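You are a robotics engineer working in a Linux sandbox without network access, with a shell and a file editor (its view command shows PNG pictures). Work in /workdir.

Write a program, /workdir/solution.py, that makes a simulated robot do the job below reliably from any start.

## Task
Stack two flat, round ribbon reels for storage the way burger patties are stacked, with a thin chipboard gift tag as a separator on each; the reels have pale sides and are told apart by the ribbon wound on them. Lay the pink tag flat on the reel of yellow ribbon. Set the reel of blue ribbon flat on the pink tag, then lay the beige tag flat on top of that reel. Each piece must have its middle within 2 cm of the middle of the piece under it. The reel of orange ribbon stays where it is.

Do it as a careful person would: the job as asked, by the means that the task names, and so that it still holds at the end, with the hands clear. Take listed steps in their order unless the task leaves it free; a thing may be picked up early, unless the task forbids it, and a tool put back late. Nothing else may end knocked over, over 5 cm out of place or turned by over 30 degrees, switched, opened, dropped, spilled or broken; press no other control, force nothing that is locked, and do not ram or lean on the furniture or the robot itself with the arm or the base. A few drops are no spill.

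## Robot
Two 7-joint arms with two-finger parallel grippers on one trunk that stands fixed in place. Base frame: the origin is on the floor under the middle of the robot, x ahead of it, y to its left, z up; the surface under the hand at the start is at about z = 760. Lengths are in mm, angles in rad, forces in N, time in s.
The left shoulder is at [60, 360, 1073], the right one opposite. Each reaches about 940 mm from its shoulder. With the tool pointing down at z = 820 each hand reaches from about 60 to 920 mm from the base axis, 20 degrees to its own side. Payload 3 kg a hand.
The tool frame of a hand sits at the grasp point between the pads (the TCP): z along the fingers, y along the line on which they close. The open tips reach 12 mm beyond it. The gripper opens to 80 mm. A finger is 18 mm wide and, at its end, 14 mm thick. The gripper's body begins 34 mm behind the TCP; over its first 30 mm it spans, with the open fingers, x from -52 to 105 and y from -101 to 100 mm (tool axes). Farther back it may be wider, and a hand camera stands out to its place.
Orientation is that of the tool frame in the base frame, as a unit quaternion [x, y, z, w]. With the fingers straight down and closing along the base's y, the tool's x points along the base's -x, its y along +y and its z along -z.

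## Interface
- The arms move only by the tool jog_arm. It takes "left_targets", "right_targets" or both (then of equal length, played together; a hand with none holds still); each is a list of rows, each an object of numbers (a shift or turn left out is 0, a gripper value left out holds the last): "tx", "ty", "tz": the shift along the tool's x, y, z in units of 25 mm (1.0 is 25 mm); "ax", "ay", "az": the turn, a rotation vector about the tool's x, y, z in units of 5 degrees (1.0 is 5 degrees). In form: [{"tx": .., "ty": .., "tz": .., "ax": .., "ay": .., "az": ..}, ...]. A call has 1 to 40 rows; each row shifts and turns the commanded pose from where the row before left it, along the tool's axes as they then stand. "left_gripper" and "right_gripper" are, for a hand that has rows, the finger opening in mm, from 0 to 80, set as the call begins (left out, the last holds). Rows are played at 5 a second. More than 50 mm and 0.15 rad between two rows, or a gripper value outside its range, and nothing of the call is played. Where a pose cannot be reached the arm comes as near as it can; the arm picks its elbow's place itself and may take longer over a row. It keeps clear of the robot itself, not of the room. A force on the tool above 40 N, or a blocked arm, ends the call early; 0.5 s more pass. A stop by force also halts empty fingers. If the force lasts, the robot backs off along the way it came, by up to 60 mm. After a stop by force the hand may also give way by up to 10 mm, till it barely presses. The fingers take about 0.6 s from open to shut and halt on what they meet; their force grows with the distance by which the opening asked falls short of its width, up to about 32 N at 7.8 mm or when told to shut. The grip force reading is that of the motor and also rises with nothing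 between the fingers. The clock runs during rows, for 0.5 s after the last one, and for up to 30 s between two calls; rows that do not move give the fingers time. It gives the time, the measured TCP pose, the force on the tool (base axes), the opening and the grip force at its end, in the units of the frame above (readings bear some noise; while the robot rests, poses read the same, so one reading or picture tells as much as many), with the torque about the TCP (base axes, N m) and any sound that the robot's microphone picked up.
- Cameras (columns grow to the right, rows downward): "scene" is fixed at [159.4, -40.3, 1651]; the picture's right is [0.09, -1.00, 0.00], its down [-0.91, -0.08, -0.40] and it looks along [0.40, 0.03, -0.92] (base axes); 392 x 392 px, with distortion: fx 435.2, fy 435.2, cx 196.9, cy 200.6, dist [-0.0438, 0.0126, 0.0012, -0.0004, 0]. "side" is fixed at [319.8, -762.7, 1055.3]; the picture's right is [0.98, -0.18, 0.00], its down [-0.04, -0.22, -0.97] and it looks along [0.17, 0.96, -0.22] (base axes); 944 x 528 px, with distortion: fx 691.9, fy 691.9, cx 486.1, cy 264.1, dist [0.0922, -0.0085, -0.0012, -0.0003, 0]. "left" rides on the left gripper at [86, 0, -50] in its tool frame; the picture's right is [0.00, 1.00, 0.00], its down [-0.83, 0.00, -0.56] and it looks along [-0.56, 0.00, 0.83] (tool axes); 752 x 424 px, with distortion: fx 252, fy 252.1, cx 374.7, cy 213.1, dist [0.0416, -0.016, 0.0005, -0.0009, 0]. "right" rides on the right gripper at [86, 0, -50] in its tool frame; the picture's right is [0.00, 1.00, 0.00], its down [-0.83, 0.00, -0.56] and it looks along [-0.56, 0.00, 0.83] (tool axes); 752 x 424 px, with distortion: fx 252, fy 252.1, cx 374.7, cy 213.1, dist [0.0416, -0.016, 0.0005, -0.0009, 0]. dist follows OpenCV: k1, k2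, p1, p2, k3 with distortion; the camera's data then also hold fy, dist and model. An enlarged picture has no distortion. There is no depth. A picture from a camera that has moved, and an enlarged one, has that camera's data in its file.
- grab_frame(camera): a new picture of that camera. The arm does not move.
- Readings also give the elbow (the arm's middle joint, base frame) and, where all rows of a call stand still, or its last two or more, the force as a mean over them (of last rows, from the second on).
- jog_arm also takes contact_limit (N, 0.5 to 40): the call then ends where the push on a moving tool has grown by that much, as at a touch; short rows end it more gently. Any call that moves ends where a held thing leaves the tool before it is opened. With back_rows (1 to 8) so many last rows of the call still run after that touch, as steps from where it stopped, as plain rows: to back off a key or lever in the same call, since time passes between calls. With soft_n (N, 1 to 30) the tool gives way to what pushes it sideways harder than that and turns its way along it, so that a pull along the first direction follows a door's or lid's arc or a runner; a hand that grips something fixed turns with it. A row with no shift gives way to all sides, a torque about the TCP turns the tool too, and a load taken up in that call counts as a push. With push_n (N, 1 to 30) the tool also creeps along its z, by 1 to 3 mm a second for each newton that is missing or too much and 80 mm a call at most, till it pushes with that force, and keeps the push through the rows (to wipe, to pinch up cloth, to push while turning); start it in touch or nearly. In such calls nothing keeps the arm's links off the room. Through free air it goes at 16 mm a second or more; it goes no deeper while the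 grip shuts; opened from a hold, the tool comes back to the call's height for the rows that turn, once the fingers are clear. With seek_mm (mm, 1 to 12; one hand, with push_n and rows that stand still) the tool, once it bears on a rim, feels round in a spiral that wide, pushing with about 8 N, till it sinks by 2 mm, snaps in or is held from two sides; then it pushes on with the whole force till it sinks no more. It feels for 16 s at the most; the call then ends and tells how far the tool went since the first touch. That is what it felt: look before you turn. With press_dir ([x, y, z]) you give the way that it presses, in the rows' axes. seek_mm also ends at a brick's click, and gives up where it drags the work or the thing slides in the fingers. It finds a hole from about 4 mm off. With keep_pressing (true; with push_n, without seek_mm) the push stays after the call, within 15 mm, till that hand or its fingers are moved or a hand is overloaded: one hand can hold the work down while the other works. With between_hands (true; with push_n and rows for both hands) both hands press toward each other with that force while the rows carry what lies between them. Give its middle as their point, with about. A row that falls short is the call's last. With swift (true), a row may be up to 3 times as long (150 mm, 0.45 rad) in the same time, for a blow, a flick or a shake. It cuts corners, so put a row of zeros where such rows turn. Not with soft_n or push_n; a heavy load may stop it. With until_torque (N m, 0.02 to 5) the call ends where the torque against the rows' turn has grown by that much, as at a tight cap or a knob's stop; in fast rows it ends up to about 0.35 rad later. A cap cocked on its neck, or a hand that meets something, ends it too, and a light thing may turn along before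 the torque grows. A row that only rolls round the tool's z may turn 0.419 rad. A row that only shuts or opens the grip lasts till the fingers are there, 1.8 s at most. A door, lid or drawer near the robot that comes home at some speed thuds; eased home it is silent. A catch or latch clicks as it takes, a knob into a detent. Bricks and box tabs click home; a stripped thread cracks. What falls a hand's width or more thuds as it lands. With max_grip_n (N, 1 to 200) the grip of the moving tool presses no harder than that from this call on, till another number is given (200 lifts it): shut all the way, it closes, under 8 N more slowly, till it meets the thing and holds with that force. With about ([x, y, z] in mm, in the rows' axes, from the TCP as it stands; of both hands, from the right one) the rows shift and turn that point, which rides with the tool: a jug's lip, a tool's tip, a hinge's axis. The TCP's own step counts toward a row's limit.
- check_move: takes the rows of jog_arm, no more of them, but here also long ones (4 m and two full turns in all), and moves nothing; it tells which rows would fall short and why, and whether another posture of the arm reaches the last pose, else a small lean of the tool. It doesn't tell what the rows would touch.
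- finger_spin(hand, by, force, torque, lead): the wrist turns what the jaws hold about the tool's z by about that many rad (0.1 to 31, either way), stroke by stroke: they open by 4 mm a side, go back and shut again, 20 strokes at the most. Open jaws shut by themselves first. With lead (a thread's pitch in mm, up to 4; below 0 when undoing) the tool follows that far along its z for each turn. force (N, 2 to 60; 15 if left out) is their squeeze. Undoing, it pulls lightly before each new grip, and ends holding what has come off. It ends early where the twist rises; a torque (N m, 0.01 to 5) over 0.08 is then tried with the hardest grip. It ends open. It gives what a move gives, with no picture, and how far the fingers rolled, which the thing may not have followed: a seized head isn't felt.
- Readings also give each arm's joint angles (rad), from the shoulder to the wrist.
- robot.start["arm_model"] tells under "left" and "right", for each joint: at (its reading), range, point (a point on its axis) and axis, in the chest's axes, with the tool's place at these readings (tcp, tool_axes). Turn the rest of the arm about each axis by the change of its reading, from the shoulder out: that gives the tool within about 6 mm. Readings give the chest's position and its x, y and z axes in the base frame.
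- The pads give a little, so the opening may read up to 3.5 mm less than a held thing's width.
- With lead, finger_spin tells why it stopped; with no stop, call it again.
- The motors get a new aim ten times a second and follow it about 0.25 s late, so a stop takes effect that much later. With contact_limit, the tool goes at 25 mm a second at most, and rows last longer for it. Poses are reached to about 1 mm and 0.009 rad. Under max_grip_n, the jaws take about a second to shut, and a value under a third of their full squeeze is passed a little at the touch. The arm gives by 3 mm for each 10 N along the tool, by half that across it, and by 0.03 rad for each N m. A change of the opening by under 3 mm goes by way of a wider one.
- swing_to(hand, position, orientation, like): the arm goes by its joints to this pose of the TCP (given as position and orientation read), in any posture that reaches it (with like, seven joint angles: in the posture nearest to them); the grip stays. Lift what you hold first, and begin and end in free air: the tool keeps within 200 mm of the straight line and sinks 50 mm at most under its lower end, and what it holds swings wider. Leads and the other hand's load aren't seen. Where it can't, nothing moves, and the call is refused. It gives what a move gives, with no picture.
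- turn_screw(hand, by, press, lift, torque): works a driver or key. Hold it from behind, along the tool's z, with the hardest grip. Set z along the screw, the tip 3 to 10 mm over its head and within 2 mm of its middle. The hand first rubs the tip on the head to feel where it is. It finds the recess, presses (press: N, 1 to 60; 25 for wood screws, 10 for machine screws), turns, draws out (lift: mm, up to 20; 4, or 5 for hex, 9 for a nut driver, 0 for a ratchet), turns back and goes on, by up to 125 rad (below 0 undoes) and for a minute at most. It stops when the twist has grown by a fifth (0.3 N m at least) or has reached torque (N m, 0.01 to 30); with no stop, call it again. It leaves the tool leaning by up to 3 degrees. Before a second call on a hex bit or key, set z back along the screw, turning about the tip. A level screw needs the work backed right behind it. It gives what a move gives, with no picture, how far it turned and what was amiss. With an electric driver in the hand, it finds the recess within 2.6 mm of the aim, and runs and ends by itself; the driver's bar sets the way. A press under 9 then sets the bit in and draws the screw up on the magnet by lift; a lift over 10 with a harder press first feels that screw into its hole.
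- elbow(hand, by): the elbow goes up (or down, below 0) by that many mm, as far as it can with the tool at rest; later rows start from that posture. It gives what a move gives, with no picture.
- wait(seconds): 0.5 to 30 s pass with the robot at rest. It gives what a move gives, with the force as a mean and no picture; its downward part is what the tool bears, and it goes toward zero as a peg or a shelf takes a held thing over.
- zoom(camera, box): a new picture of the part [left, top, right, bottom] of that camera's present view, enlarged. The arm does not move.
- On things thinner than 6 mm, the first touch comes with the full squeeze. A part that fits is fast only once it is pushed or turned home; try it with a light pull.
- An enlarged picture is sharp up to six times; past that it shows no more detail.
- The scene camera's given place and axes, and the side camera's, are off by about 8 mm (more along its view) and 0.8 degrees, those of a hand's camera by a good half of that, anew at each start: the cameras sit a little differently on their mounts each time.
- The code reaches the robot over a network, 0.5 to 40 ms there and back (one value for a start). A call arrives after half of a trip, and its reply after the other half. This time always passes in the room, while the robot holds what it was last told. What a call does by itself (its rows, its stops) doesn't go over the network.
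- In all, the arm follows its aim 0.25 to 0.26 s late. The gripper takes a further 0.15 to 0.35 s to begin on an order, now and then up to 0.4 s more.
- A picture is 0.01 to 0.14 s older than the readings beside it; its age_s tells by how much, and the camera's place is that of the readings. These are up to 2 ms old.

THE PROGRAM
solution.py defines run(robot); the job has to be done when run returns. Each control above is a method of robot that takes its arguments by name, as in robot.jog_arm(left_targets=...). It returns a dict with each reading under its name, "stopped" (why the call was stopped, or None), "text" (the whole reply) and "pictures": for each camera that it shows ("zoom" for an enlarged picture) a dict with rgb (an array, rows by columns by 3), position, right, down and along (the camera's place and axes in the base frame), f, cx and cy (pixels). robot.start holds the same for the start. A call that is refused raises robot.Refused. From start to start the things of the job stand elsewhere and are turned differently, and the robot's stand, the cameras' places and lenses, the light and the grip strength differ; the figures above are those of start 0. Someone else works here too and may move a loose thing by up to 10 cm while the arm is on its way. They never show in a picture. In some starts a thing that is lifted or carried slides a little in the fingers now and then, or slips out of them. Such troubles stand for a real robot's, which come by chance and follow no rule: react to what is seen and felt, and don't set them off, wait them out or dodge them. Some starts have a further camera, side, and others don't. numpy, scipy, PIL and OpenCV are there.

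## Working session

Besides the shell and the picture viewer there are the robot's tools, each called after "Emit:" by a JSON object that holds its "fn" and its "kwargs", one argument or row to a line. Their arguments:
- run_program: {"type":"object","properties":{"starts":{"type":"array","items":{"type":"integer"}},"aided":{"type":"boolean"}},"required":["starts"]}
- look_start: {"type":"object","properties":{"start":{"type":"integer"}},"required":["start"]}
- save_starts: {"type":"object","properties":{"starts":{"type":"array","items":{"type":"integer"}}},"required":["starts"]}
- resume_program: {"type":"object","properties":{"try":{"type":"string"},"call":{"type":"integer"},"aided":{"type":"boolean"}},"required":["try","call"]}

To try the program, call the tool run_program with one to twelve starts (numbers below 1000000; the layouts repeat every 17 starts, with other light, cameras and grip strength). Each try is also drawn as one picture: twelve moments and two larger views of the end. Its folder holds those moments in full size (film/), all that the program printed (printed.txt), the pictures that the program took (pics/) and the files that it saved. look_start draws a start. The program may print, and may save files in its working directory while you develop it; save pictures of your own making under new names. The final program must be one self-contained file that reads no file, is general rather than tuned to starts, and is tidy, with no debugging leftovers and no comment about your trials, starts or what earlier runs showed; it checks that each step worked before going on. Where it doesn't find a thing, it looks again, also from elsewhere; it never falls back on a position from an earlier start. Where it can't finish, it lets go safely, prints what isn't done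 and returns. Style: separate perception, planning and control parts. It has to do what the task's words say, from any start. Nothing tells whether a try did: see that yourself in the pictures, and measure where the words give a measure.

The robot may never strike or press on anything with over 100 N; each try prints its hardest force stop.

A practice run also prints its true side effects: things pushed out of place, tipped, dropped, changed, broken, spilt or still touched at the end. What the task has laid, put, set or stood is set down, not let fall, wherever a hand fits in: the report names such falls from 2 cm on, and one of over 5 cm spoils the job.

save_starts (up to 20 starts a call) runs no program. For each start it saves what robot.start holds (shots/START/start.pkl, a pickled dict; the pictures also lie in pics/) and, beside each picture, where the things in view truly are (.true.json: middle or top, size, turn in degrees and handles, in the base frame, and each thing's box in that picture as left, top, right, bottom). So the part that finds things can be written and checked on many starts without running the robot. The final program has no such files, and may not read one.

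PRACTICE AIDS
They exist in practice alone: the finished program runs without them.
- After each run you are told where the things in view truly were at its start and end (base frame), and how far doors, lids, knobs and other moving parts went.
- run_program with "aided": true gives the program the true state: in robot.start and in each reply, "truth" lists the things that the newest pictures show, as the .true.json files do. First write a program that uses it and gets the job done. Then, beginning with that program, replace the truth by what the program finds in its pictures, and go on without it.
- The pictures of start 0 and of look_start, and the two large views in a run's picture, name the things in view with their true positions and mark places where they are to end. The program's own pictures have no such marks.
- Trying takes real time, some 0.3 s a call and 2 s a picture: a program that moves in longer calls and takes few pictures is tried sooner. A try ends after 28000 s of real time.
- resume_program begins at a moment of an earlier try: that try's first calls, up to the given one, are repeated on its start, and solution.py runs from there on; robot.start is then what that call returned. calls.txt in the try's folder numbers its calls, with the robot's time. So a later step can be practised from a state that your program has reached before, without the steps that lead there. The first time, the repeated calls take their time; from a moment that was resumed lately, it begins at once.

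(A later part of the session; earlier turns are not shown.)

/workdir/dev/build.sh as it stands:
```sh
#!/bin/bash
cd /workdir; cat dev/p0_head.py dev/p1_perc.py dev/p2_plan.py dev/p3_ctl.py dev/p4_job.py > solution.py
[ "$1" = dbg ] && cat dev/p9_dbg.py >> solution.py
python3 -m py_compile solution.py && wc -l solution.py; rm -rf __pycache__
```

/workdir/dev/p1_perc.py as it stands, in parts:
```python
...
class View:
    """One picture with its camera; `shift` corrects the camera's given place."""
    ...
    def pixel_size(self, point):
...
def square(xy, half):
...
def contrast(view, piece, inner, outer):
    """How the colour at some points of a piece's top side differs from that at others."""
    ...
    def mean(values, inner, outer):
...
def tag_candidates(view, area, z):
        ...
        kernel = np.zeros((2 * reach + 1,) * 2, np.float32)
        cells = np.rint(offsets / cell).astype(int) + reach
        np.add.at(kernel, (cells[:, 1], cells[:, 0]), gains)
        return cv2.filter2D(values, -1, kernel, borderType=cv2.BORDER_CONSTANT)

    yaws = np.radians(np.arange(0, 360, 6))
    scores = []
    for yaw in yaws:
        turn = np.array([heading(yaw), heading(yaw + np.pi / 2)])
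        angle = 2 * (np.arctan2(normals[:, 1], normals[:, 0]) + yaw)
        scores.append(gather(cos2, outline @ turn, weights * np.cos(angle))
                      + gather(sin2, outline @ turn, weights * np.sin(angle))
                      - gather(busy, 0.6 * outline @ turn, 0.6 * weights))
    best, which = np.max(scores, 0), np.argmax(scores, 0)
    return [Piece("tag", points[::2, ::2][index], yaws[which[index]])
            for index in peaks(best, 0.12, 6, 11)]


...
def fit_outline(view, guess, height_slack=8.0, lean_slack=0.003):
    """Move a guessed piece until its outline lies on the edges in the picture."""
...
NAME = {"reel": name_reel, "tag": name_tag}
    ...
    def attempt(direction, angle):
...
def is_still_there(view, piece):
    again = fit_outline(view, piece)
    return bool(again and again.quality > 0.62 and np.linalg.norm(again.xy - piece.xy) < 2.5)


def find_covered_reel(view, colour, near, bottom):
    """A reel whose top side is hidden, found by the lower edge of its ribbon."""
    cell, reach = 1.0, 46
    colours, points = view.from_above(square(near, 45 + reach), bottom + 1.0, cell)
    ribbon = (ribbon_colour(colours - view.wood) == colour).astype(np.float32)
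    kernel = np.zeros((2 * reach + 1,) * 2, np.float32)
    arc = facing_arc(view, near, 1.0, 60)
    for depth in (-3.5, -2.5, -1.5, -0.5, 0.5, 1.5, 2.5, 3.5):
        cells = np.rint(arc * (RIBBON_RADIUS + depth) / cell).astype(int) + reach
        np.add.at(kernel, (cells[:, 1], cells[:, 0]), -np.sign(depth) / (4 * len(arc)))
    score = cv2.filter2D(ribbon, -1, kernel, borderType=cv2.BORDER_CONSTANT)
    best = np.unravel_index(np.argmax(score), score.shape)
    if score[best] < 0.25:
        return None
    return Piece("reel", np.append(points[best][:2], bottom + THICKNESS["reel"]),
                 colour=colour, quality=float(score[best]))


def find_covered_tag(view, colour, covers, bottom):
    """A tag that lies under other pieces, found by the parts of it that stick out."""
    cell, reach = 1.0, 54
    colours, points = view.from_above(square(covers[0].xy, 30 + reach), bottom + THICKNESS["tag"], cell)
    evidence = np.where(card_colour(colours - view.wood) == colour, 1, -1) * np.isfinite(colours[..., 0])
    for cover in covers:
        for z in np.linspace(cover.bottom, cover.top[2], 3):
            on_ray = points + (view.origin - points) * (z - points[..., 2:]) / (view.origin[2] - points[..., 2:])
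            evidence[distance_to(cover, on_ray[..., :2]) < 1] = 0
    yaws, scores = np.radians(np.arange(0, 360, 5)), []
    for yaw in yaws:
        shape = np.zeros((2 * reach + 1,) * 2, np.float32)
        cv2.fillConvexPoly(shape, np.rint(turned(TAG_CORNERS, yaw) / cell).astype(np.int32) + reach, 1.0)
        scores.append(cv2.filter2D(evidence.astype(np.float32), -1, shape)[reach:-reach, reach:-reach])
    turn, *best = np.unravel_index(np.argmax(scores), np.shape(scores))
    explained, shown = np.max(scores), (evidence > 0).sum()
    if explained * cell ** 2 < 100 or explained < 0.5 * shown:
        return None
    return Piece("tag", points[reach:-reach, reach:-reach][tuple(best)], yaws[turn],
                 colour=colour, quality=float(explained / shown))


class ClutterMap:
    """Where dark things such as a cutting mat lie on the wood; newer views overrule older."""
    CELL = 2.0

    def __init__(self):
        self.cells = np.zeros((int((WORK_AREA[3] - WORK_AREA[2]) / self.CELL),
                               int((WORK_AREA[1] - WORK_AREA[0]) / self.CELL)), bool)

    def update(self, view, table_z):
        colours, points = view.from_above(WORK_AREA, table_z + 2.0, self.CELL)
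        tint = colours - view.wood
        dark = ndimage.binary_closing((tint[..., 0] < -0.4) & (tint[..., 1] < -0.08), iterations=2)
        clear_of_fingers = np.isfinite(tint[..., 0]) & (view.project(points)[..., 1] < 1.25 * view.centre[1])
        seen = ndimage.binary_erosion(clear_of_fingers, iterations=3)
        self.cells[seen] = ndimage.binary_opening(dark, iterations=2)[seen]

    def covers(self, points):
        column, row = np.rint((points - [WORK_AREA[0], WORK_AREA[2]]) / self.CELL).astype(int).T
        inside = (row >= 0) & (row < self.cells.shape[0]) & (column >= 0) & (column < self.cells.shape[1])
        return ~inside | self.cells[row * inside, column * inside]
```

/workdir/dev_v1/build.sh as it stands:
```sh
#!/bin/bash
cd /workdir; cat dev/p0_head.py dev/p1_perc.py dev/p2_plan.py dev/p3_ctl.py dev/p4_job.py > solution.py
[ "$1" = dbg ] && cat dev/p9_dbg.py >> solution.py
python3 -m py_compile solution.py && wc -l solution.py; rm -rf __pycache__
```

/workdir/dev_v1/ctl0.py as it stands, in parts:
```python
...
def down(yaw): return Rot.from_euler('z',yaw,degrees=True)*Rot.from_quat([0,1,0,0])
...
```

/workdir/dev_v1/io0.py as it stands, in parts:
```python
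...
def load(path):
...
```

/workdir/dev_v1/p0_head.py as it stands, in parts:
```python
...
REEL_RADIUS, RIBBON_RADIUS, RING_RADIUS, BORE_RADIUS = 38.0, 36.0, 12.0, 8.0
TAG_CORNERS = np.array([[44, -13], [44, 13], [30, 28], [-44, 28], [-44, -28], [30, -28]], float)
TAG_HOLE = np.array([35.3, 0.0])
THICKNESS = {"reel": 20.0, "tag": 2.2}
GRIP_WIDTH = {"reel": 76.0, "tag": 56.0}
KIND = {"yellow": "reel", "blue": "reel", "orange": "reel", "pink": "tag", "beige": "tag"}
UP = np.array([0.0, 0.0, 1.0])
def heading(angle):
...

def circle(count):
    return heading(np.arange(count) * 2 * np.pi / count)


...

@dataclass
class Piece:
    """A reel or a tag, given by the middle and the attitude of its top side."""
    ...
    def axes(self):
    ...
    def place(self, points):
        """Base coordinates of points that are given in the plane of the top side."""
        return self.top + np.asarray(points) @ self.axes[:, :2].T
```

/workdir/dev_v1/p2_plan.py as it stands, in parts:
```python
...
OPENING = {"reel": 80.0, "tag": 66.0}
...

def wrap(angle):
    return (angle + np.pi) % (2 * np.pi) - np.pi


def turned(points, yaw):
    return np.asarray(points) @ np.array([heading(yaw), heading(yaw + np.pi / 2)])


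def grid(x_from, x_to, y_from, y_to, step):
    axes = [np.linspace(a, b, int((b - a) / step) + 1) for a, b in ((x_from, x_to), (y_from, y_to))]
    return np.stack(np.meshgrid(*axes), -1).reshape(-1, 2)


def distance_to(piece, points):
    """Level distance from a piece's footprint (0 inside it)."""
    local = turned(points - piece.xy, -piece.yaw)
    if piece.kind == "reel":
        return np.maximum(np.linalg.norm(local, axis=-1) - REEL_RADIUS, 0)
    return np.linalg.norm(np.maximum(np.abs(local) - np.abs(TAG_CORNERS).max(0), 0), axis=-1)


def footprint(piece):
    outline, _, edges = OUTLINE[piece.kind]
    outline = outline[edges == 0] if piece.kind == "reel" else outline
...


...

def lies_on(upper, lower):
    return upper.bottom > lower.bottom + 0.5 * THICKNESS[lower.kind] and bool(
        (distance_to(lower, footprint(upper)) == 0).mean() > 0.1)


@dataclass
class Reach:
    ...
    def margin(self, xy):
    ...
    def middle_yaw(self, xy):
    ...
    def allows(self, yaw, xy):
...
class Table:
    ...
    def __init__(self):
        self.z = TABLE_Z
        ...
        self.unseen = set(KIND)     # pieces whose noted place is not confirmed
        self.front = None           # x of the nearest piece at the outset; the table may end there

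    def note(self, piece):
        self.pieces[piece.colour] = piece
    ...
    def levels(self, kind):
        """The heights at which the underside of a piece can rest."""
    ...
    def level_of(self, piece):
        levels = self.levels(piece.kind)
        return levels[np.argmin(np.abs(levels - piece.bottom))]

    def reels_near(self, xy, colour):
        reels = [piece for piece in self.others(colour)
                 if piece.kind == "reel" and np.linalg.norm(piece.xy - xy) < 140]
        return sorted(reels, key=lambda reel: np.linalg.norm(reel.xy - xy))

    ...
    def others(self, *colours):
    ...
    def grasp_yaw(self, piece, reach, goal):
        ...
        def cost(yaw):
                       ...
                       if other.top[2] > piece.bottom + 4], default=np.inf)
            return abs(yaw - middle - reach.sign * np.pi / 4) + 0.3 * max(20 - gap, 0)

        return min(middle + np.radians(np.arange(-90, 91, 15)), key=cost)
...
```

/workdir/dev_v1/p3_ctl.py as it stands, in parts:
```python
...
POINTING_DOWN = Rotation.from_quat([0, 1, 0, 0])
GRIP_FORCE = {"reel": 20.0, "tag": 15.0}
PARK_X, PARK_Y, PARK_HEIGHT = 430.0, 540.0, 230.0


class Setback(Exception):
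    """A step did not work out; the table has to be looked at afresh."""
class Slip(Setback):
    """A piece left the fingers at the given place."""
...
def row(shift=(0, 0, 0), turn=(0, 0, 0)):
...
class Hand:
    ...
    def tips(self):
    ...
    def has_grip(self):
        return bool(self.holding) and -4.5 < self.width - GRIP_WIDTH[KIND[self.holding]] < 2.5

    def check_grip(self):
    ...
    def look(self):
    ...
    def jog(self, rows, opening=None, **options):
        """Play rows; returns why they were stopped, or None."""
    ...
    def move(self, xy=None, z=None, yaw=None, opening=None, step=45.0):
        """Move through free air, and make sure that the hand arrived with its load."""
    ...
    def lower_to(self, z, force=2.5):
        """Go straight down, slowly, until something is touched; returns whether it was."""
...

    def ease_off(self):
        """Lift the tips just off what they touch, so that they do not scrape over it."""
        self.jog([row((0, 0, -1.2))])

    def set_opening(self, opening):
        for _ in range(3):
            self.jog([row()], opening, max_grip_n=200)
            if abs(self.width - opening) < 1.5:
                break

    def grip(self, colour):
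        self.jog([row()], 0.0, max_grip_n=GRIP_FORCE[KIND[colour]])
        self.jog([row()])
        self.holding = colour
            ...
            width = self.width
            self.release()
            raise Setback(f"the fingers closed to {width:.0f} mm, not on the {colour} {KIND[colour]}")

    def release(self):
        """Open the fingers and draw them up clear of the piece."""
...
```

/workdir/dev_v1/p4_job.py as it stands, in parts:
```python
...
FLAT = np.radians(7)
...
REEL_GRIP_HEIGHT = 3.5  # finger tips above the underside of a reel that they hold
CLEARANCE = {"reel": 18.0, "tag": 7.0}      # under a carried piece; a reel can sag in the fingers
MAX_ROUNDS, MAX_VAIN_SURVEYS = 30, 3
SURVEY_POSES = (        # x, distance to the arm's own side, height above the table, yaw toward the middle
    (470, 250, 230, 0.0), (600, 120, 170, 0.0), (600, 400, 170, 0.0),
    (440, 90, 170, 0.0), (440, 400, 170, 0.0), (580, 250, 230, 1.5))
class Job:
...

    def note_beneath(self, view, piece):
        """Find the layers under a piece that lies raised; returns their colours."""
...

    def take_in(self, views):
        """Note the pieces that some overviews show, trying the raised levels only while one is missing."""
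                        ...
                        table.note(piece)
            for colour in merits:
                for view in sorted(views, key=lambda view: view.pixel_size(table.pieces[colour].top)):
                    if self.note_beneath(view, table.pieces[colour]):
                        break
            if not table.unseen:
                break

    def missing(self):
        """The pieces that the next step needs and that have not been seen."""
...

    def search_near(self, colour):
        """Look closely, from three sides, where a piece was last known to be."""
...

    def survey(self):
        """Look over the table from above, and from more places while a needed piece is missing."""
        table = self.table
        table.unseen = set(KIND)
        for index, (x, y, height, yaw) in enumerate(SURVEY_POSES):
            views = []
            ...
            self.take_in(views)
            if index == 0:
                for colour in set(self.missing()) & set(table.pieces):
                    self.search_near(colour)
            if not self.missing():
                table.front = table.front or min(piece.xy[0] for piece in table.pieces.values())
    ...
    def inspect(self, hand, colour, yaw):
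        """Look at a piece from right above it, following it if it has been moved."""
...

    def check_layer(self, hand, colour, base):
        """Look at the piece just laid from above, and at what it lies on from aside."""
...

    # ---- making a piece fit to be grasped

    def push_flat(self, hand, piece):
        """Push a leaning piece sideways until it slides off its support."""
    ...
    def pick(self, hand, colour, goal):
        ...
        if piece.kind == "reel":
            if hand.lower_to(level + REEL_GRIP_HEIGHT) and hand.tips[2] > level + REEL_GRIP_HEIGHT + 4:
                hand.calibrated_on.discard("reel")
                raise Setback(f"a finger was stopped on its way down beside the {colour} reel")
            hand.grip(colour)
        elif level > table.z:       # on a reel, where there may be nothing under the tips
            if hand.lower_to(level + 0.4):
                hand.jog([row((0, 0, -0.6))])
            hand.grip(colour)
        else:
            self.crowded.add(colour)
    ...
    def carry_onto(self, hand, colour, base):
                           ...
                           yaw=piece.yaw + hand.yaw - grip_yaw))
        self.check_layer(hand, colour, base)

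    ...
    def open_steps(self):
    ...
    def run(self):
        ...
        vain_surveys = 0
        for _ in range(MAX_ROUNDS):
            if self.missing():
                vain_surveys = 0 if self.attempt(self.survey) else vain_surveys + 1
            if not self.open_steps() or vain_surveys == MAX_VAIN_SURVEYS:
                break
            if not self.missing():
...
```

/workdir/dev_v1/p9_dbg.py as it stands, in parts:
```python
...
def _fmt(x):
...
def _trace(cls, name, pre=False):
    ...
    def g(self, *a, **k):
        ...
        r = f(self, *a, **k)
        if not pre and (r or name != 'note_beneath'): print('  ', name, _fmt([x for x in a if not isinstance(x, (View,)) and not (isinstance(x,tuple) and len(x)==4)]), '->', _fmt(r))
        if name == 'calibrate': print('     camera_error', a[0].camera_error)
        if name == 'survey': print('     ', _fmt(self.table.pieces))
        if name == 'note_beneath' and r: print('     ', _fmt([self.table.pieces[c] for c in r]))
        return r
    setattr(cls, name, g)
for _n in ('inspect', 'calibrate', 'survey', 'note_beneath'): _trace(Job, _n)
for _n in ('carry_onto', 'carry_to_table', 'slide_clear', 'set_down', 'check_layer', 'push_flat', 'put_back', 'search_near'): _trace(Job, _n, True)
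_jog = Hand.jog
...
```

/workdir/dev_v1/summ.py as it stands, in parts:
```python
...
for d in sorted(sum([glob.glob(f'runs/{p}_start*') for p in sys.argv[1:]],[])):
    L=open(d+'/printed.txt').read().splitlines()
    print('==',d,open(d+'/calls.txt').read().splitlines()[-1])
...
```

```bash
cd /workdir; python3 - <<'E'
def sub(s,a,b):
    assert s.count(a)==1,(s.count(a),a)
    return s.replace(a,b)
# ---------- head
p='dev/p0_head.py'; s=open(p).read()
s=sub(s,'''GRIP_WIDTH = {"reel": 76.0, "tag": 56.0}
''','')
s=sub(s,'''def circle(count):''','''def wrap(angle):
    return (angle + np.pi) % (2 * np.pi) - np.pi


def turned(points, yaw):
    return np.asarray(points) @ np.array([heading(yaw), heading(yaw + np.pi / 2)])


def circle(count):''')
s=sub(s,'''        return self.top + np.asarray(points) @ self.axes[:, :2].T
''','''        return self.top + np.asarray(points) @ self.axes[:, :2].T

    def distance_to(self, points):
        """Level distance of points from the piece's footprint (0 inside it)."""
        local = turned(points - self.xy, -self.yaw)
        if self.kind == "reel":
            return np.maximum(np.linalg.norm(local, axis=-1) - REEL_RADIUS, 0)
        return np.linalg.norm(np.maximum(np.abs(local) - np.abs(TAG_CORNERS).max(0), 0), axis=-1)
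''')
open(p,'w').write(s)
import re
def dist(s): return re.sub(r'distance_to\((self\.pieces\[mover\]|\w+), ',r'\1.distance_to(',s)
# ---------- perception
p='dev/p1_perc.py'; s=dist(open(p).read())
s=sub(s,'''        turn = np.array([heading(yaw), heading(yaw + np.pi / 2)])
''','''        offsets = turned(outline, yaw)
''')
s=s.replace('outline @ turn','offsets')
s=sub(s,'''def find_covered_reel(view, colour, near, bottom):
    """A reel whose top side is hidden, found by the lower edge of its ribbon."""
    cell, reach = 1.0, 46
''','''def find_covered_reel(view, colour, covers, bottom):
    """A reel that lies under other pieces, found by the lower edge of its ribbon."""
    cell, reach, near = 1.0, 46, covers[-1].xy
''')
s=sub(s,'square(covers[0].xy, 30 + reach)','square(covers[-1].xy, 35 + reach)')
s=sub(s,'''class ClutterMap:''','''def find_layers(view, piece, layers):
    """What a view shows of the layers under a piece, which are given as (colour, height) from the top down."""
    covers = [piece]
    for colour, bottom in layers:
        finder = find_covered_reel if KIND[colour] == "reel" else find_covered_tag
        under = finder(view, colour, covers, bottom)
        if under:
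            covers.append(under)
    return covers[1:]


class ClutterMap:''')
open(p,'w').write(s)
# ---------- planning
p='dev/p2_plan.py'; s=open(p).read()
a=s.index('def wrap(angle)'); b=s.index('def grid(')
s=s[:a]+s[b:]
a=s.index('def distance_to('); b=s.index('def footprint(')
s=dist(s[:a]+s[b:])
a=s.index('def lies_on('); b=s.index('@dataclass')
s=s[:a]+'''def lies_on(upper, lower):
    rise = (upper.top[2] + upper.bottom - lower.top[2] - lower.bottom) / 2
    return rise > 4 and (lower.distance_to(footprint(upper)) == 0).mean() > 0.1


'''+s[b:]
s=sub(s,'''        levels = self.levels(piece.kind)
        return levels[np.argmin(np.abs(levels - piece.bottom))]

    def reels_near(self, xy, colour):
        reels = [piece for piece in self.others(colour)
                 if piece.kind == "reel" and np.linalg.norm(piece.xy - xy) < 140]
''','''        """The height of a piece's underside, as it follows from the reels that bear it."""
        bearers = [reel for reel in self.reels_near(piece.xy, piece.colour, REEL_RADIUS + 4)
                   if reel.top[2] < piece.top[2] + 14]
        return self.levels(piece.kind)[:len(bearers) + 1][-1]

    def layers_under(self, piece):
        """The layers of the stack that have room under a piece, as (colour, height) from the top down."""
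        layers = (("blue", self.levels("reel")[1]), ("pink", self.levels("tag")[1]), ("yellow", self.z))
        return [(colour, bottom) for colour, bottom in layers
                if colour != piece.colour and bottom + THICKNESS[KIND[colour]] < piece.bottom + 10]

    def reels_near(self, xy, colour, radius=140.0):
        reels = [piece for piece in self.others(colour)
                 if piece.kind == "reel" and np.linalg.norm(piece.xy - xy) < radius]
''')
s=sub(s,'''        self.front = None           # x of the nearest piece at the outset; the table may end there
''','''        self.front = None           # x of the nearest piece at the outset; the table may end there
        self.failed_yaws = []       # at which the fingers did not get round a reel
''')
s=sub(s,'''            return abs(yaw - middle - reach.sign * np.pi / 4) + 0.3 * max(20 - gap, 0)
''','''            failures = sum(abs(wrap(2 * (yaw - failed))) < 0.7 for failed in self.failed_yaws)
            return abs(yaw - middle - reach.sign * np.pi / 4) + 0.3 * max(20 - gap, 0) + failures
''')
open(p,'w').write(s)
# ---------- control
p='dev/p3_ctl.py'; s=open(p).read()
s=sub(s,'''GRIP_FORCE = {"reel": 20.0, "tag": 15.0}
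''','''GRIP_FORCE = {"reel": 20.0, "tag": 15.0}
GRIP_WIDTHS = {"reel": (66.0, 78.5), "tag": (51.5, 58.5)}   # openings that tell that a piece is held
''')
s=sub(s,'''        return bool(self.holding) and -4.5 < self.width - GRIP_WIDTH[KIND[self.holding]] < 2.5
''','''        least, most = GRIP_WIDTHS[KIND[self.holding]]
        return least < self.width < most
''')
s=sub(s,'''    def ease_off(self):
        """Lift the tips just off what they touch, so that they do not scrape over it."""
        self.jog([row((0, 0, -1.2))])
''','''    def ease_off(self):
        """Lift the tips just off what they touch, so that they do not scrape over it."""
        self.jog([row((0, 0, -1.2))])

    def settle_at(self, z):
        """Bring the tips closely to a height, or just above what they touch on the way."""
        for _ in range(5):
            if self.lower_to(z):
                self.jog([row((0, 0, -0.6))])
                break
            if abs(self.tips[2] - z) < 0.5:
                break
''')
s=sub(s,'''            self.release()
            raise Setback(f"the fingers closed''','''            self.release()
            self.calibrated_on.discard(KIND[colour])
            raise Setback(f"the fingers closed''')
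open(p,'w').write(s)
# ---------- job
p='dev/p4_job.py'; s=open(p).read()
a=s.index('    def note_beneath('); b=s.index('    def take_in(')
s=s[:a]+s[b:]
s=sub(s,'''            for colour in merits:
                for view in sorted(views, key=lambda view: view.pixel_size(table.pieces[colour].top)):
                    if self.note_beneath(view, table.pieces[colour]):
                        break
''','')
a=s.index('    def search_near('); b=s.index('    def survey(')
s=s[:a]+'''    def look_closer(self, colour):
        """Look from three sides where a piece is thought to be, and under it if it lies raised."""
        xy = self.table.pieces[colour].xy
        hand = max(self.hands, key=lambda hand: min(hand.reach.margin(xy), 0) + bool(hand.calibrated_on)
                   + 1e-3 * hand.reach.margin(xy))
        for turn in (0.0, 2.0, -2.0):
            try:
                piece = self.inspect(hand, colour, hand.reach.middle_yaw(xy) + turn)
            except Setback:
                continue
            if piece.tilt > FLAT:
                self.push_flat(hand, piece)
            self.look_under(hand, piece)
            return

    def look_under(self, hand, piece):
        """Look from aside for the layers under a piece, as long as one of them is unconfirmed."""
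        table = self.table
        layers = table.layers_under(piece)
        for yaw in [hand.yaw, *(hand.reach.middle_yaw(piece.xy) + np.array([0.0, 1.4, -1.4]))]:
            xy = piece.xy - 80 * heading(yaw)
            if table.unseen & set(dict(layers)) and hand.reach.allows(yaw, xy):
                hand.move(xy, yaw=yaw)
                for under in find_layers(hand.look(), piece, layers):
                    table.note(under)

'''+s[b:]
s=sub(s,'''            if index == 0:
                for colour in set(self.missing()) & set(table.pieces):
                    self.search_near(colour)
''','''            for piece in sorted(table.others(*table.unseen), key=lambda piece: -piece.bottom):
                if self.missing() and piece.bottom > table.z + 6 and piece.colour not in looked_at:
                    looked_at.add(piece.colour)
                    self.look_closer(piece.colour)
            for colour in table.pieces:
                if colour in self.missing() and colour not in looked_at:
                    looked_at.add(colour)
                    self.look_closer(colour)
''')
s=sub(s,'''        table.unseen = set(KIND)
        for index, (x, y, height, yaw) in enumerate(SURVEY_POSES):''','''        table.unseen, looked_at = set(KIND), set()
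        for x, y, height, yaw in SURVEY_POSES:''')
a=s.index('    def check_layer('); b=s.index('    # ---- making a piece fit')
s=s[:a]+'''    def check_layer(self, hand, colour):
        """Look at the piece just laid from above, and at what it lies on from aside."""
        table = self.table
        table.unseen |= set(dict(table.layers_under(table.pieces[colour])))
        self.look_under(hand, self.inspect(hand, colour, hand.yaw))

'''+s[b:]
s=sub(s,'self.check_layer(hand, colour, base)','self.check_layer(hand, colour)')
s=sub(s,'''            if hand.lower_to(level + REEL_GRIP_HEIGHT) and hand.tips[2] > level + REEL_GRIP_HEIGHT + 4:
                hand.calibrated_on.discard("reel")
                raise Setback(f"a finger was stopped on its way down beside the {colour} reel")
            hand.grip(colour)
        elif level > table.z:       # on a reel, where there may be nothing under the tips
            if hand.lower_to(level + 0.4):
                hand.jog([row((0, 0, -0.6))])
            hand.grip(colour)
''','''            table.failed_yaws.append(hand.yaw)
            if hand.lower_to(level + REEL_GRIP_HEIGHT) and hand.tips[2] > level + REEL_GRIP_HEIGHT + 4:
                hand.calibrated_on.discard("reel")
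                raise Setback(f"a finger was stopped on its way down beside the {colour} reel")
            hand.grip(colour)
            table.failed_yaws.clear()
        elif level > table.z:       # on a reel, where there may be nothing under the tips
            hand.settle_at(level + 0.6)
            hand.grip(colour)
''')
s=sub(s,'''        for _ in range(MAX_ROUNDS):
            if self.missing():
                vain_surveys = 0 if self.attempt(self.survey) else vain_surveys + 1
            if not self.open_steps() or vain_surveys == MAX_VAIN_SURVEYS:
''','''        for rounds_left in reversed(range(MAX_ROUNDS)):
            if self.missing():
                vain_surveys = 0 if self.attempt(self.survey) else vain_surveys + 1
            if not self.open_steps() or not rounds_left or vain_surveys == MAX_VAIN_SURVEYS:
''')
s=sub(s,'MAX_ROUNDS, MAX_VAIN_SURVEYS = 30, 3','MAX_ROUNDS, MAX_VAIN_SURVEYS = 30, 4')
open(p,'w').write(s)
# ---------- dbg: log to a file
p='dev/p9_dbg.py'; s=open(p).read()
s=sub(s,"_T = {}\n","""_T = {}
import builtins as _b
_log = []
def print(*a):
    line = ' '.join(map(str, a)); _log.append(line)
    if line.startswith(('Setback', 'Not ', 'Done')): _b.print(line)
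    with open('trace.txt', 'a') as fh: fh.write(line + '\\n')
""")
s=sub(s,"(r or name != 'note_beneath')","True")
s=sub(s,"        if name == 'note_beneath' and r: print('     ', _fmt([self.table.pieces[c] for c in r]))\n","")
s=sub(s,"('inspect', 'calibrate', 'survey', 'note_beneath')","('inspect', 'calibrate', 'survey')")
s=sub(s,"'search_near'","'look_closer'")
s+='''_fla = find_layers
def find_layers(*a):
    r = _fla(*a); print('   layers', _fmt(r)); return r
'''
open(p,'w').write(s)
p='dev/summ.py'; s=open(p).read()
s=s.replace("open(d+'/printed.txt')","open((glob.glob(d+'/**/trace.txt',recursive=True)+[d+'/printed.txt'])[0])").replace('search_near','look_closer')
open(p,'w').write(s)
E
dev/build.sh dbg; python3 -m pyflakes solution.py 2>&1 | head; grep -n "distance_to" solution.py
```

```text
1253 solution.py
python3.13: No module named pyflakes
101:    def distance_to(self, points):
416:            evidence[cover.distance_to(on_ray[..., :2]) < 1] = 0
494:    return rise > 4 and (lower.distance_to(footprint(upper)) == 0).mean() > 0.1
561:        return max([self.z] + [other.top[2] for other in self.others(colour) if other.distance_to(way).min() < 70])
568:        taken = self.clutter.covers(points) & (self.pieces[mover].distance_to(points) > 1)
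570:            taken |= piece.distance_to(points) <= margin + FINGER_FLARE * max(piece.top[2] - self.z, 0)
594:            gap = min([other.distance_to(prints).min() for other in self.others(piece.colour)
636:            over_pieces = sum((other.distance_to(shape) < 3).any()
637:                              + (other.distance_to(way[3:]) < REEL_RADIUS).mean()
640:                    + 300 * (target.distance_to(way) < REEL_RADIUS).mean()
```

```bash
cd /workdir; sed -i 's/            for colour in table.pieces:$/            for colour in list(table.pieces):/' dev/p4_job.py; dev/build.sh dbg
```

```text
1253 solution.py
```

Emit:
{"fn": "run_program", "kwargs": {
  "starts": [6,8,13,3],
  "aided": true
}}

```text
start 6: the program ran to its end; ended at 172 s after 85 calls; force stops 0; side effects: none; picture: runs/007_start6/film.png
truly, at the start (base frame, mm): chipboard gift tag middle [704.0, -41.0, 761.0], turned -90.0 degrees; ribbon reel middle [609.0, -49.0, 769.0], turned -71.0 degrees; ribbon reel middle [598.0, -226.0, 769.0], turned -68.0 degrees; chipboard gift tag middle [705.0, 314.0, 761.0], turned -90.0 degrees; ribbon reel middle [665.0, -420.0, 769.0], turned -90.0 degrees; lemon pencil middle [888.0, 114.0, 769.0], turned -119.0 degrees; yellow pencil middle [895.0, 109.0, 769.0], turned -119.0 degrees; orange pencil middle [902.0, 105.0, 769.0], turned -119.0 degrees; pencil tin lid middle [875.0, 365.0, 763.0], turned -86.0 degrees; scarlet pencil middle [909.0, 101.0, 769.0], turned -119.0 degrees; cherry pencil middle [917.0, 97.0, 769.0], turned -119.0 degrees; magenta pencil middle [924.0, 93.0, 769.0], turned -119.0 degrees; crimson pencil middle [931.0, 90.0, 769.0], turned -119.0 degrees; violet pencil middle [938.0,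 84.0, 769.0], turned -119.0 degrees; indigo pencil middle [945.0, 81.0, 769.0], turned -119.0 degrees; brush cap middle [800.0, -407.0, 768.0], turned 10.0 degrees
truly, at the end (base frame, mm): chipboard gift tag middle [609.0, -48.0, 780.0], turned -110.0 degrees; ribbon reel middle [609.0, -49.0, 769.0], turned -71.0 degrees; ribbon reel middle [610.0, -49.0, 791.0], turned -108.0 degrees; chipboard gift tag middle [609.0, -48.0, 803.0], turned 0.0 degrees; ribbon reel middle [665.0, -420.0, 769.0], turned -90.0 degrees
Done: yellow reel, pink tag, blue reel and beige tag are stacked.

start 8: the program ran to its end; ended at 167 s after 81 calls; force stops 0; side effects: none; picture: runs/007_start8/film.png
truly, at the start (base frame, mm): chipboard gift tag middle [527.0, 316.0, 761.0], turned -90.0 degrees; ribbon reel middle [537.0, -34.0, 769.0], turned 117.0 degrees; ribbon reel middle [591.0, -202.0, 769.0], turned 5.0 degrees; chipboard gift tag middle [459.0, 393.0, 761.0], turned -90.0 degrees; water brush middle [812.0, -127.0, 769.0], turned -89.0 degrees; ribbon reel middle [615.0, -370.0, 769.0], turned -90.0 degrees; pencil tin lid middle [825.0, 415.0, 763.0], turned -86.0 degrees; lemon pencil middle [838.0, 164.0, 769.0], turned -119.0 degrees; yellow pencil middle [845.0, 160.0, 769.0], turned -119.0 degrees; brush cap middle [750.0, -357.0, 768.0], turned 10.0 degrees; orange pencil middle [852.0, 155.0, 769.0], turned -119.0 degrees; scarlet pencil middle [859.0, 151.0, 769.0], turned -119.0 degrees; cherry pencil middle [867.0, 147.0, 769.0], turned -119.0 degrees; magenta pencil middle [874.0, 143.0, 769.0], turned -119.0 degrees; crimson pencil middle [881.0, 140.0, 769.0], turned -119.0 degrees; violet pencil middle [888.0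, 135.0, 769.0], turned -119.0 degrees
truly, at the end (base frame, mm): chipboard gift tag middle [536.0, -33.0, 780.0], turned 170.0 degrees; ribbon reel middle [536.0, -34.0, 769.0], turned 117.0 degrees; ribbon reel middle [535.0, -34.0, 791.0], turned -25.0 degrees; chipboard gift tag middle [533.0, -32.0, 803.0], turned 180.0 degrees; ribbon reel middle [615.0, -370.0, 769.0], turned -90.0 degrees; sponge middle [760.0, -620.0, 776.0]; mixing saucer middle [775.0, -490.0, 768.0], turned -90.0 degrees; brush cap middle [750.0, -357.0, 768.0], turned 10.0 degrees
Done: yellow reel, pink tag, blue reel and beige tag are stacked.

start 13: the program ran to its end; ended at 323 s after 147 calls; force stops 0; side effects: none; picture: runs/007_start13/film.png
truly, at the start (base frame, mm): chipboard gift tag middle [658.0, -2.0, 761.0], turned -90.0 degrees; ribbon reel middle [630.0, -190.0, 769.0], turned -76.0 degrees; ribbon reel middle [572.0, -322.0, 769.0], turned -77.0 degrees; chipboard gift tag middle [616.0, 166.0, 761.0], turned -90.0 degrees; ribbon reel middle [665.0, -420.0, 769.0], turned -90.0 degrees; lemon pencil middle [888.0, 114.0, 769.0], turned -119.0 degrees; brush cap middle [800.0, -407.0, 768.0], turned 10.0 degrees; yellow pencil middle [895.0, 109.0, 769.0], turned -119.0 degrees; orange pencil middle [902.0, 105.0, 769.0], turned -119.0 degrees; scarlet pencil middle [909.0, 101.0, 769.0], turned -119.0 degrees; cherry pencil middle [917.0, 97.0, 769.0], turned -119.0 degrees; magenta pencil middle [924.0, 93.0, 769.0], turned -119.0 degrees; crimson pencil middle [931.0, 90.0, 769.0], turned -119.0 degrees; violet pencil middle [938.0, 84.0, 769.0], turned -119.0 degrees; indigo pencil middle [945.0, 81.0, 769.0], turned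 -119.0 degrees; pencil tin lid middle [875.0, 365.0, 763.0], turned -86.0 degrees
truly, at the end (base frame, mm): chipboard gift tag middle [631.0, -190.0, 780.0], turned -53.0 degrees; ribbon reel middle [630.0, -190.0, 769.0], turned -76.0 degrees; ribbon reel middle [631.0, -189.0, 791.0], turned -137.0 degrees; chipboard gift tag middle [628.0, -191.0, 803.0], turned -132.0 degrees; ribbon reel middle [665.0, -420.0, 769.0], turned -90.0 degrees
Setback: the fingers closed to 0 mm, not on the pink tag.
Setback: the beige tag slipped out of the fingers.
Setback: the beige tag slipped out of the fingers.
Done: yellow reel, pink tag, blue reel and beige tag are stacked.

start 3: the program ran to its end; ended at 168 s after 79 calls; force stops 0; side effects: none; picture: runs/007_start3/film.png
truly, at the start (base frame, mm): chipboard gift tag middle [510.0, 203.0, 761.0], turned -90.0 degrees; ribbon reel middle [632.0, 19.0, 769.0], turned -23.0 degrees; ribbon reel middle [647.0, -128.0, 769.0], turned -154.0 degrees; chipboard gift tag middle [538.0, 346.0, 761.0], turned -90.0 degrees; ribbon reel middle [665.0, -320.0, 769.0], turned -90.0 degrees; brush cap middle [800.0, -307.0, 768.0], turned 10.0 degrees; water brush middle [862.0, -78.0, 769.0], turned -89.0 degrees; scrap paper middle [941.0, -242.0, 763.0]; mixing saucer middle [825.0, -440.0, 768.0], turned -90.0 degrees; birthday card middle [1000.0, -65.0, 763.0]; craft mat middle [988.0, -13.0, 761.0], turned -90.0 degrees
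truly, at the end (base frame, mm): chipboard gift tag middle [630.0, 18.0, 780.0], turned -160.0 degrees; ribbon reel middle [632.0, 19.0, 769.0], turned -23.0 degrees; ribbon reel middle [629.0, 18.0, 791.0], turned 167.0 degrees; chipboard gift tag middle [628.0, 18.0, 803.0], turned -180.0 degrees; ribbon reel middle [665.0, -320.0, 769.0], turned -90.0 degrees; sponge middle [810.0, -570.0, 776.0]
Done: yellow reel, pink tag, blue reel and beige tag are stacked.
```

```bash
cd /workdir; find runs/007_start13 -name trace.txt; head -62 $(find runs/007_start13 -name trace.txt) | cut -c1-190
```

```text
runs/007_start13/trace.txt
      t2.0 l n7 [469.3 250.6 990.4] y0 w80.1 f0.2   TRUE [(665, -420, 769, -90, 0), (616, 166, 761, -90, 0), (630, -190, 769, -76, 0), (572, -322, 769, -77, 0), (658, -2, 761, -90, 0)]
      t3.8 r n5 [ 470.6 -249.7  989.8] y0 w80.0 f0.1   
   survey () -> True
      {<yellow [ 626.2 -186.9  784.4] y0 t0.0 q1.00>,<blue [ 567.9 -319.   783.1] y-0 t0.0 q0.99>,<orange [ 659.6 -416.9  783.5] y-0 t0.1 q0.97>,<pink [658.8   4.9 764.2] y269 t0.2 q1.00>,<b
>> carry_onto (right,pink,yellow)
      t16.0 l n11 [429.8 541.  991.5] y0 w80.1 f0.0   
      t20.3 r n19 [658.6   4.6 827. ] y90 w66.0 f0.0   
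   inspect (right,pink,1.56) -> <pink [656.5  -5.3 767.3] y270 t0.4 q1.00>
      t24.9 r n14 [656.4  -5.  828.3] y26 w66.0 f0.0   
   inspect (right,pink,0.46) -> <pink [654.4  -1.1 767.4] y270 t0.3 q1.00>
      t29.7 r n14 [653.6  -0.7 829.6] y-37 w66.0 f0.1   
   inspect (right,pink,-0.64) -> <pink [656.8   2.9 767.5] y270 t0.6 q1.00>
   calibrate (right,<pink [656.5  -5.3 767.3] y270 t0.4 q1.00>) -> None
     camera_error [-4.  -2.2  5.2]
      t37.0 r n27 [659.9  -2.  825.3] y90 w66.0 f0.0   
   inspect (right,pink,1.57) -> <pink [658.6  -1.2 762.4] y270 t0.6 q1.00>
      t39.5 r n3 [657.3  -0.5 784.4] y90 w66.0 f0.2   TRUE [(675, 60, 761, -92, 0)]
   still_there True <pink [660.   -1.3 762.7] y269 t1.0 q0.68>
      t43.5 r n18 [657.9  -1.6 759.6] y90 w66.0 f0.0 c touch 
      t46.2 r n1 [657.9  -1.6 759.7] y90 w0.0 f12.9 m  
      t46.9 r n1 [658.   -1.6 759.7] y90 w0.0 f11.9   
      t48.4 r n1 [657.9  -1.6 759.7] y90 w66.3 f0.1 m  
      t50.1 r n6 [658.   -1.2 784.6] y90 w66.3 f0.0   
Setback: the fingers closed to 0 mm, not on the pink tag.
      t51.2 r n3 [657.9  -0.1 835.4] y90 w66.3 f0.0   
      t55.7 r n20 [ 470.9 -250.4  991.1] y0 w80.0 f0.1   TRUE [(665, -420, 769, -90, 0)]
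      t58.6 l n11 [469.4 250.  989.6] y-0 w80.1 f0.1   
   survey () -> True
      {<yellow [ 630.3 -189.3  778.8] y0 t0.0 q0.95>,<blue [ 571.8 -321.3  778. ] y0 t0.0 q1.00>,<orange [ 663.6 -419.3  778.1] y0 t0.1 q0.95>,<pink [675.5  61.5 751.1] y267 t0.1 q0.98>,<bei
>> carry_onto (right,pink,yellow)
      t70.2 l n11 [429.  540.2 989.3] y0 w80.1 f0.1   
      t74.5 r n19 [678.3  59.7 822. ] y87 w66.2 f0.1   
   inspect (right,pink,1.52) -> <pink [675.9  60.5 762.3] y267 t0.4 q1.00>
      t79.3 r n14 [676.   60.9 825.2] y24 w66.2 f0.0   
   inspect (right,pink,0.41) -> <pink [676.   60.8 762.3] y267 t0.6 q1.00>
      t84.1 r n14 [675.5  60.7 823.7] y-40 w66.2 f0.1   
   inspect (right,pink,-0.69) -> <pink [676.2  60.7 762.3] y267 t0.5 q1.00>
   calibrate (right,<pink [675.9  60.5 762.3] y267 t0.4 q1.00>) -> None
     camera_error [-4.  -2.4  5.3]
      t91.4 r n27 [675.9  62.  823.3] y87 w66.2 f0.0   
   inspect (right,pink,1.52) -> <pink [676.1  60.4 762.2] y267 t0.7 q1.00>
>> slide_clear (right,<pink [676.1  60.4 762.2] y267 t0.7 q1.00>)
      t94.1 r n3 [676.2  59.4 824.4] y87 w66.2 f0.1   
      t95.6 r n1 [676.3  59.4 824.3] y87 w7.5 f0.1 m  
      t96.7 r n3 [676.6  59.6 785.6] y87 w7.5 f0.2   
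      t100.1 r n16 [676.3  58.6 761.9] y87 w7.5 f0.1 c touch 
      t102.6 r n10 [654.1  37.9 761.9] y87 w7.1 f0.1 p  TRUE [(658, 42, 761, -93, 0)]
      t103.9 r n4 [653.3  37.5 780.1] y87 w7.3 f0.1   TRUE [(657, 42, 761, -93, 0)]
      t105.0 r n3 [653.4  36.7 820.3] y87 w7.3 f0.1   
      t106.2 r n3 [657.7  42.6 826.1] y87 w66.3 f0.2   
   inspect (right,pink,1.53) -> <pink [658.2  42.8 762.3] y267 t0.7 q1.00>
      t108.6 r n3 [660.   43.9 784.5] y87 w66.3 f0.0   
   still_there True <pink [658.6  43.2 761.9] y267 t0.5 q1.00>
      t112.5 r n18 [658.7  43.3 759.8] y87 w66.3 f0.1 c touch 
      t113.8 r n1 [658.7  43.1 759.8] y87 w55.1 f13.4 m  TRUE [(658, 42, 761, -93, 0)]
      t114.5 r n1 [658.7  43.2 759.8] y87 w55.1 f13.7   
      t116.1 r n5 [658.7  41.9 787.3] y87 w55.1 f13.5   TRUE [(659, 41, 788, -93, 1)]
      t118.6 r n10 [669.1 -98.6 787.1] y127 w55.1 f13.4   TRUE [(670, -100, 788, -53, 0), (665, -420, 769, -90, 0)]
   held {<pink [670.9 -98.8 789.9] y306 t0.4 q0.98>}
   target 759.8 {<yellow [ 631.3 -188.9  781.4] y-0 t0.1 q0.79>}
   target 782.0 {}
>> set_down (right,[ 629.5 -188.7],779.80,0.00)
```

```bash
cd /workdir; cat > dev/t4.py <<'E'
import sys,json,glob,time,re; sys.path.insert(0,'dev')
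from io0 import load
exec(open('dev/p0_head.py').read()+open('dev/p1_perc.py').read()+open('dev/p2_plan.py').read())
np.set_printoptions(precision=1,suppress=True,linewidth=200)
for d in sys.argv[1:]:
    L=open((glob.glob(d+'/trace.txt')+[d+'/printed.txt'])[0]).read()
    err={'left':np.zeros(3),'right':np.zeros(3)}
    for m in re.finditer(r'calibrate \((\w+),.*\n\s+camera_error \[(.*)\]',L): err[m[1]]=np.array(m[2].split(),float)
    st=[(m[1],np.array(m[2].split(),float),float(m[3])) for m in re.finditer(r'still_there \w+ <(\w+) \[(.*?)\] y(\S+)',L)]
    for f in sorted(glob.glob(d+'/pics/*_[lr]*.png')):
        j=json.load(open(f[:-4]+'.json')); side='left' if 'left' in f else 'right'
        A=np.array([j['right'],j['down'],j['along']]); C=np.array([[0,1,0],[-.83,0,-.56],[-.56,0,.83]]); R=A.T@C
        tcp=np.array(j['position'])-R@[86,0,-50]
        if not st or tcp[2]>803 or np.linalg.norm(tcp[:2]-st[0][1][:2])>6: continue
        c,top,yaw=st.pop(0); v=View(load(f),R@err[side])
        p=fit_outline(v,Piece(KIND[c],top,np.radians(yaw)))
        hole=np.linalg.norm(contrast(v,p,TAG_HOLE+circle(8)*1.8,TAG_HOLE+circle(12)*5.8))
        print(f,c,'q%.2f'%p.quality,'name:',NAME[p.kind](v,p),'hole %.2f'%hole, v.wood*100)
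E
python3 dev/t4.py runs/007_* runs/006_start{2,4,13,14} runs/005_*
```

```text
runs/007_start13/pics/018_right.png pink q0.69 name:  hole 0.02 [491.8  11.6  19.3]
runs/007_start13/pics/057_right.png pink q1.00 name: pink hole 0.69 [491.1  11.7  19.3]
runs/007_start13/pics/091_right.png blue q1.00 name: blue hole 0.01 [476.4  11.2  18. ]
runs/007_start13/pics/113_right.png beige q0.94 name: beige hole 0.89 [468.8  11.8  19.9]
runs/007_start13/pics/135_right.png beige q0.99 name: beige hole 0.94 [479.9  11.7  19.9]
runs/007_start13/pics/158_right.png beige q1.00 name: beige hole 0.69 [474.2  11.8  19.9]
runs/007_start3/pics/018_left.png pink q1.00 name: pink hole 0.60 [496.3   9.5  16.1]
runs/007_start3/pics/053_right.png blue q0.96 name: blue hole 0.03 [493.4  10.   15.7]
runs/007_start3/pics/078_left.png beige q0.94 name: beige hole 0.65 [496.9   9.9  17.2]
runs/007_start6/pics/018_right.png pink q1.00 name: pink hole 0.85 [477.5  17.6  20.3]
runs/007_start6/pics/053_right.png blue q1.00 name: blue hole 0.02 [470.   16.1  16.7]
runs/007_start6/pics/086_left.png beige q1.00 name: beige hole 0.58 [484.5  15.9  25.5]
runs/007_start8/pics/018_left.png pink q0.99 name: pink hole 1.30 [484.   17.7  23. ]
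runs/007_start8/pics/056_right.png blue q0.98 name: blue hole 0.02 [483.   15.4  20.5]
runs/007_start8/pics/081_left.png beige q1.00 name: beige hole 1.48 [484.4  16.2  19.4]
runs/006_start2/pics/018_left.png pink q0.99 name: pink hole 1.03 [469.3  16.4  20.6]
runs/006_start2/pics/047_right.png pink q1.00 name: pink hole 0.83 [474.3  16.9  23.1]
runs/006_start2/pics/068_right.png pink q1.00 name: pink hole 0.86 [482.6  16.1  19.6]
runs/006_start2/pics/099_right.png blue q0.97 name: blue hole 0.03 [493.6  17.   25.4]
runs/006_start2/pics/122_left.png beige q1.00 name: beige hole 1.05 [474.8  17.1  23.6]
runs/006_start2/pics/140_left.png beige q1.00 name: beige hole 1.16 [469.2  16.7  22.6]
runs/006_start4/pics/018_left.png pink q1.00 name: pink hole 0.61 [489.9  17.6  22.8]
runs/006_start4/pics/051_left.png blue q1.00 name: blue hole 0.02 [471.9  17.9  26.9]
runs/006_start4/pics/088_left.png beige q0.97 name: beige hole 0.64 [486.3  17.6  26.4]
runs/006_start13/pics/018_right.png pink q1.00 name: pink hole 0.69 [491.5  11.5  19.3]
runs/006_start13/pics/055_right.png blue q1.00 name: blue hole 0.01 [471.4  11.3  18.1]
runs/006_start13/pics/092_right.png beige q0.96 name: beige hole 0.85 [476.5  11.7  19.8]
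runs/006_start14/pics/018_left.png pink q1.00 name: pink hole 0.85 [501.   13.5  20.5]
runs/006_start14/pics/052_right.png blue q0.96 name: blue hole 0.02 [487.   14.1  19.7]
runs/006_start14/pics/070_right.png blue q0.98 name: blue hole 0.02 [482.4  14.2  19.7]
runs/006_start14/pics/088_right.png blue q0.95 name: blue hole 0.01 [491.7  14.   19.6]
runs/006_start14/pics/107_right.png blue q0.98 name: blue hole 0.01 [487.   14.1  19.6]
runs/006_start14/pics/127_right.png blue q1.00 name: blue hole 0.02 [484.5  13.1  17.6]
runs/006_start14/pics/150_left.png beige q1.00 name: beige hole 1.02 [473.6  13.9  21. ]
```

```bash
cd /workdir; python3 - <<'E'
p='dev/p1_perc.py'; s=open(p).read()
a='''    return bool(again and again.quality > 0.62 and np.linalg.norm(again.xy - piece.xy) < 2.5)'''
assert a in s
s=s.replace(a,'''    return bool(again and NAME[piece.kind](view, again) == piece.colour and np.linalg.norm(again.xy - piece.xy) < 2.5)''')
open(p,'w').write(s)
E
cat > dev/p9_force.py <<'E'

# ---- DEV ONLY: let pieces go off-centre to practise the recoveries
FORCED = {'pink': [(-46, 0), (0, 43), (24, 5)], 'blue': [(30, 30), (-20, 12)], 'beige': [(10, -44), (44, 10), (-31, 3)]}
_sd = Job.set_down
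def _forced(self, hand, xy, level, grip_height):
    c = hand.holding
    if level > self.table.z + 5 and FORCED.get(c):
        off = FORCED[c].pop(0)
        hand.move(xy + turned(off, hand.yaw), step=35.0)
        print('Setback FORCED', c, off)
        hand.holding = None
        hand.set_opening(OPENING[KIND[c]])
        hand.jog([row()] * 3)
        raise Slip(c, hand.tips)
    return _sd(self, hand, xy, level, grip_height)
Job.set_down = _forced
E
cat > dev/build.sh <<'E'
#!/bin/bash
cd /workdir; cat dev/p0_head.py dev/p1_perc.py dev/p2_plan.py dev/p3_ctl.py dev/p4_job.py > solution.py
for x in "$@"; do cat dev/p9_$x.py >> solution.py; done
python3 -m py_compile solution.py && wc -l solution.py; rm -rf __pycache__
E
dev/build.sh dbg force
```

```text
1269 solution.py
```

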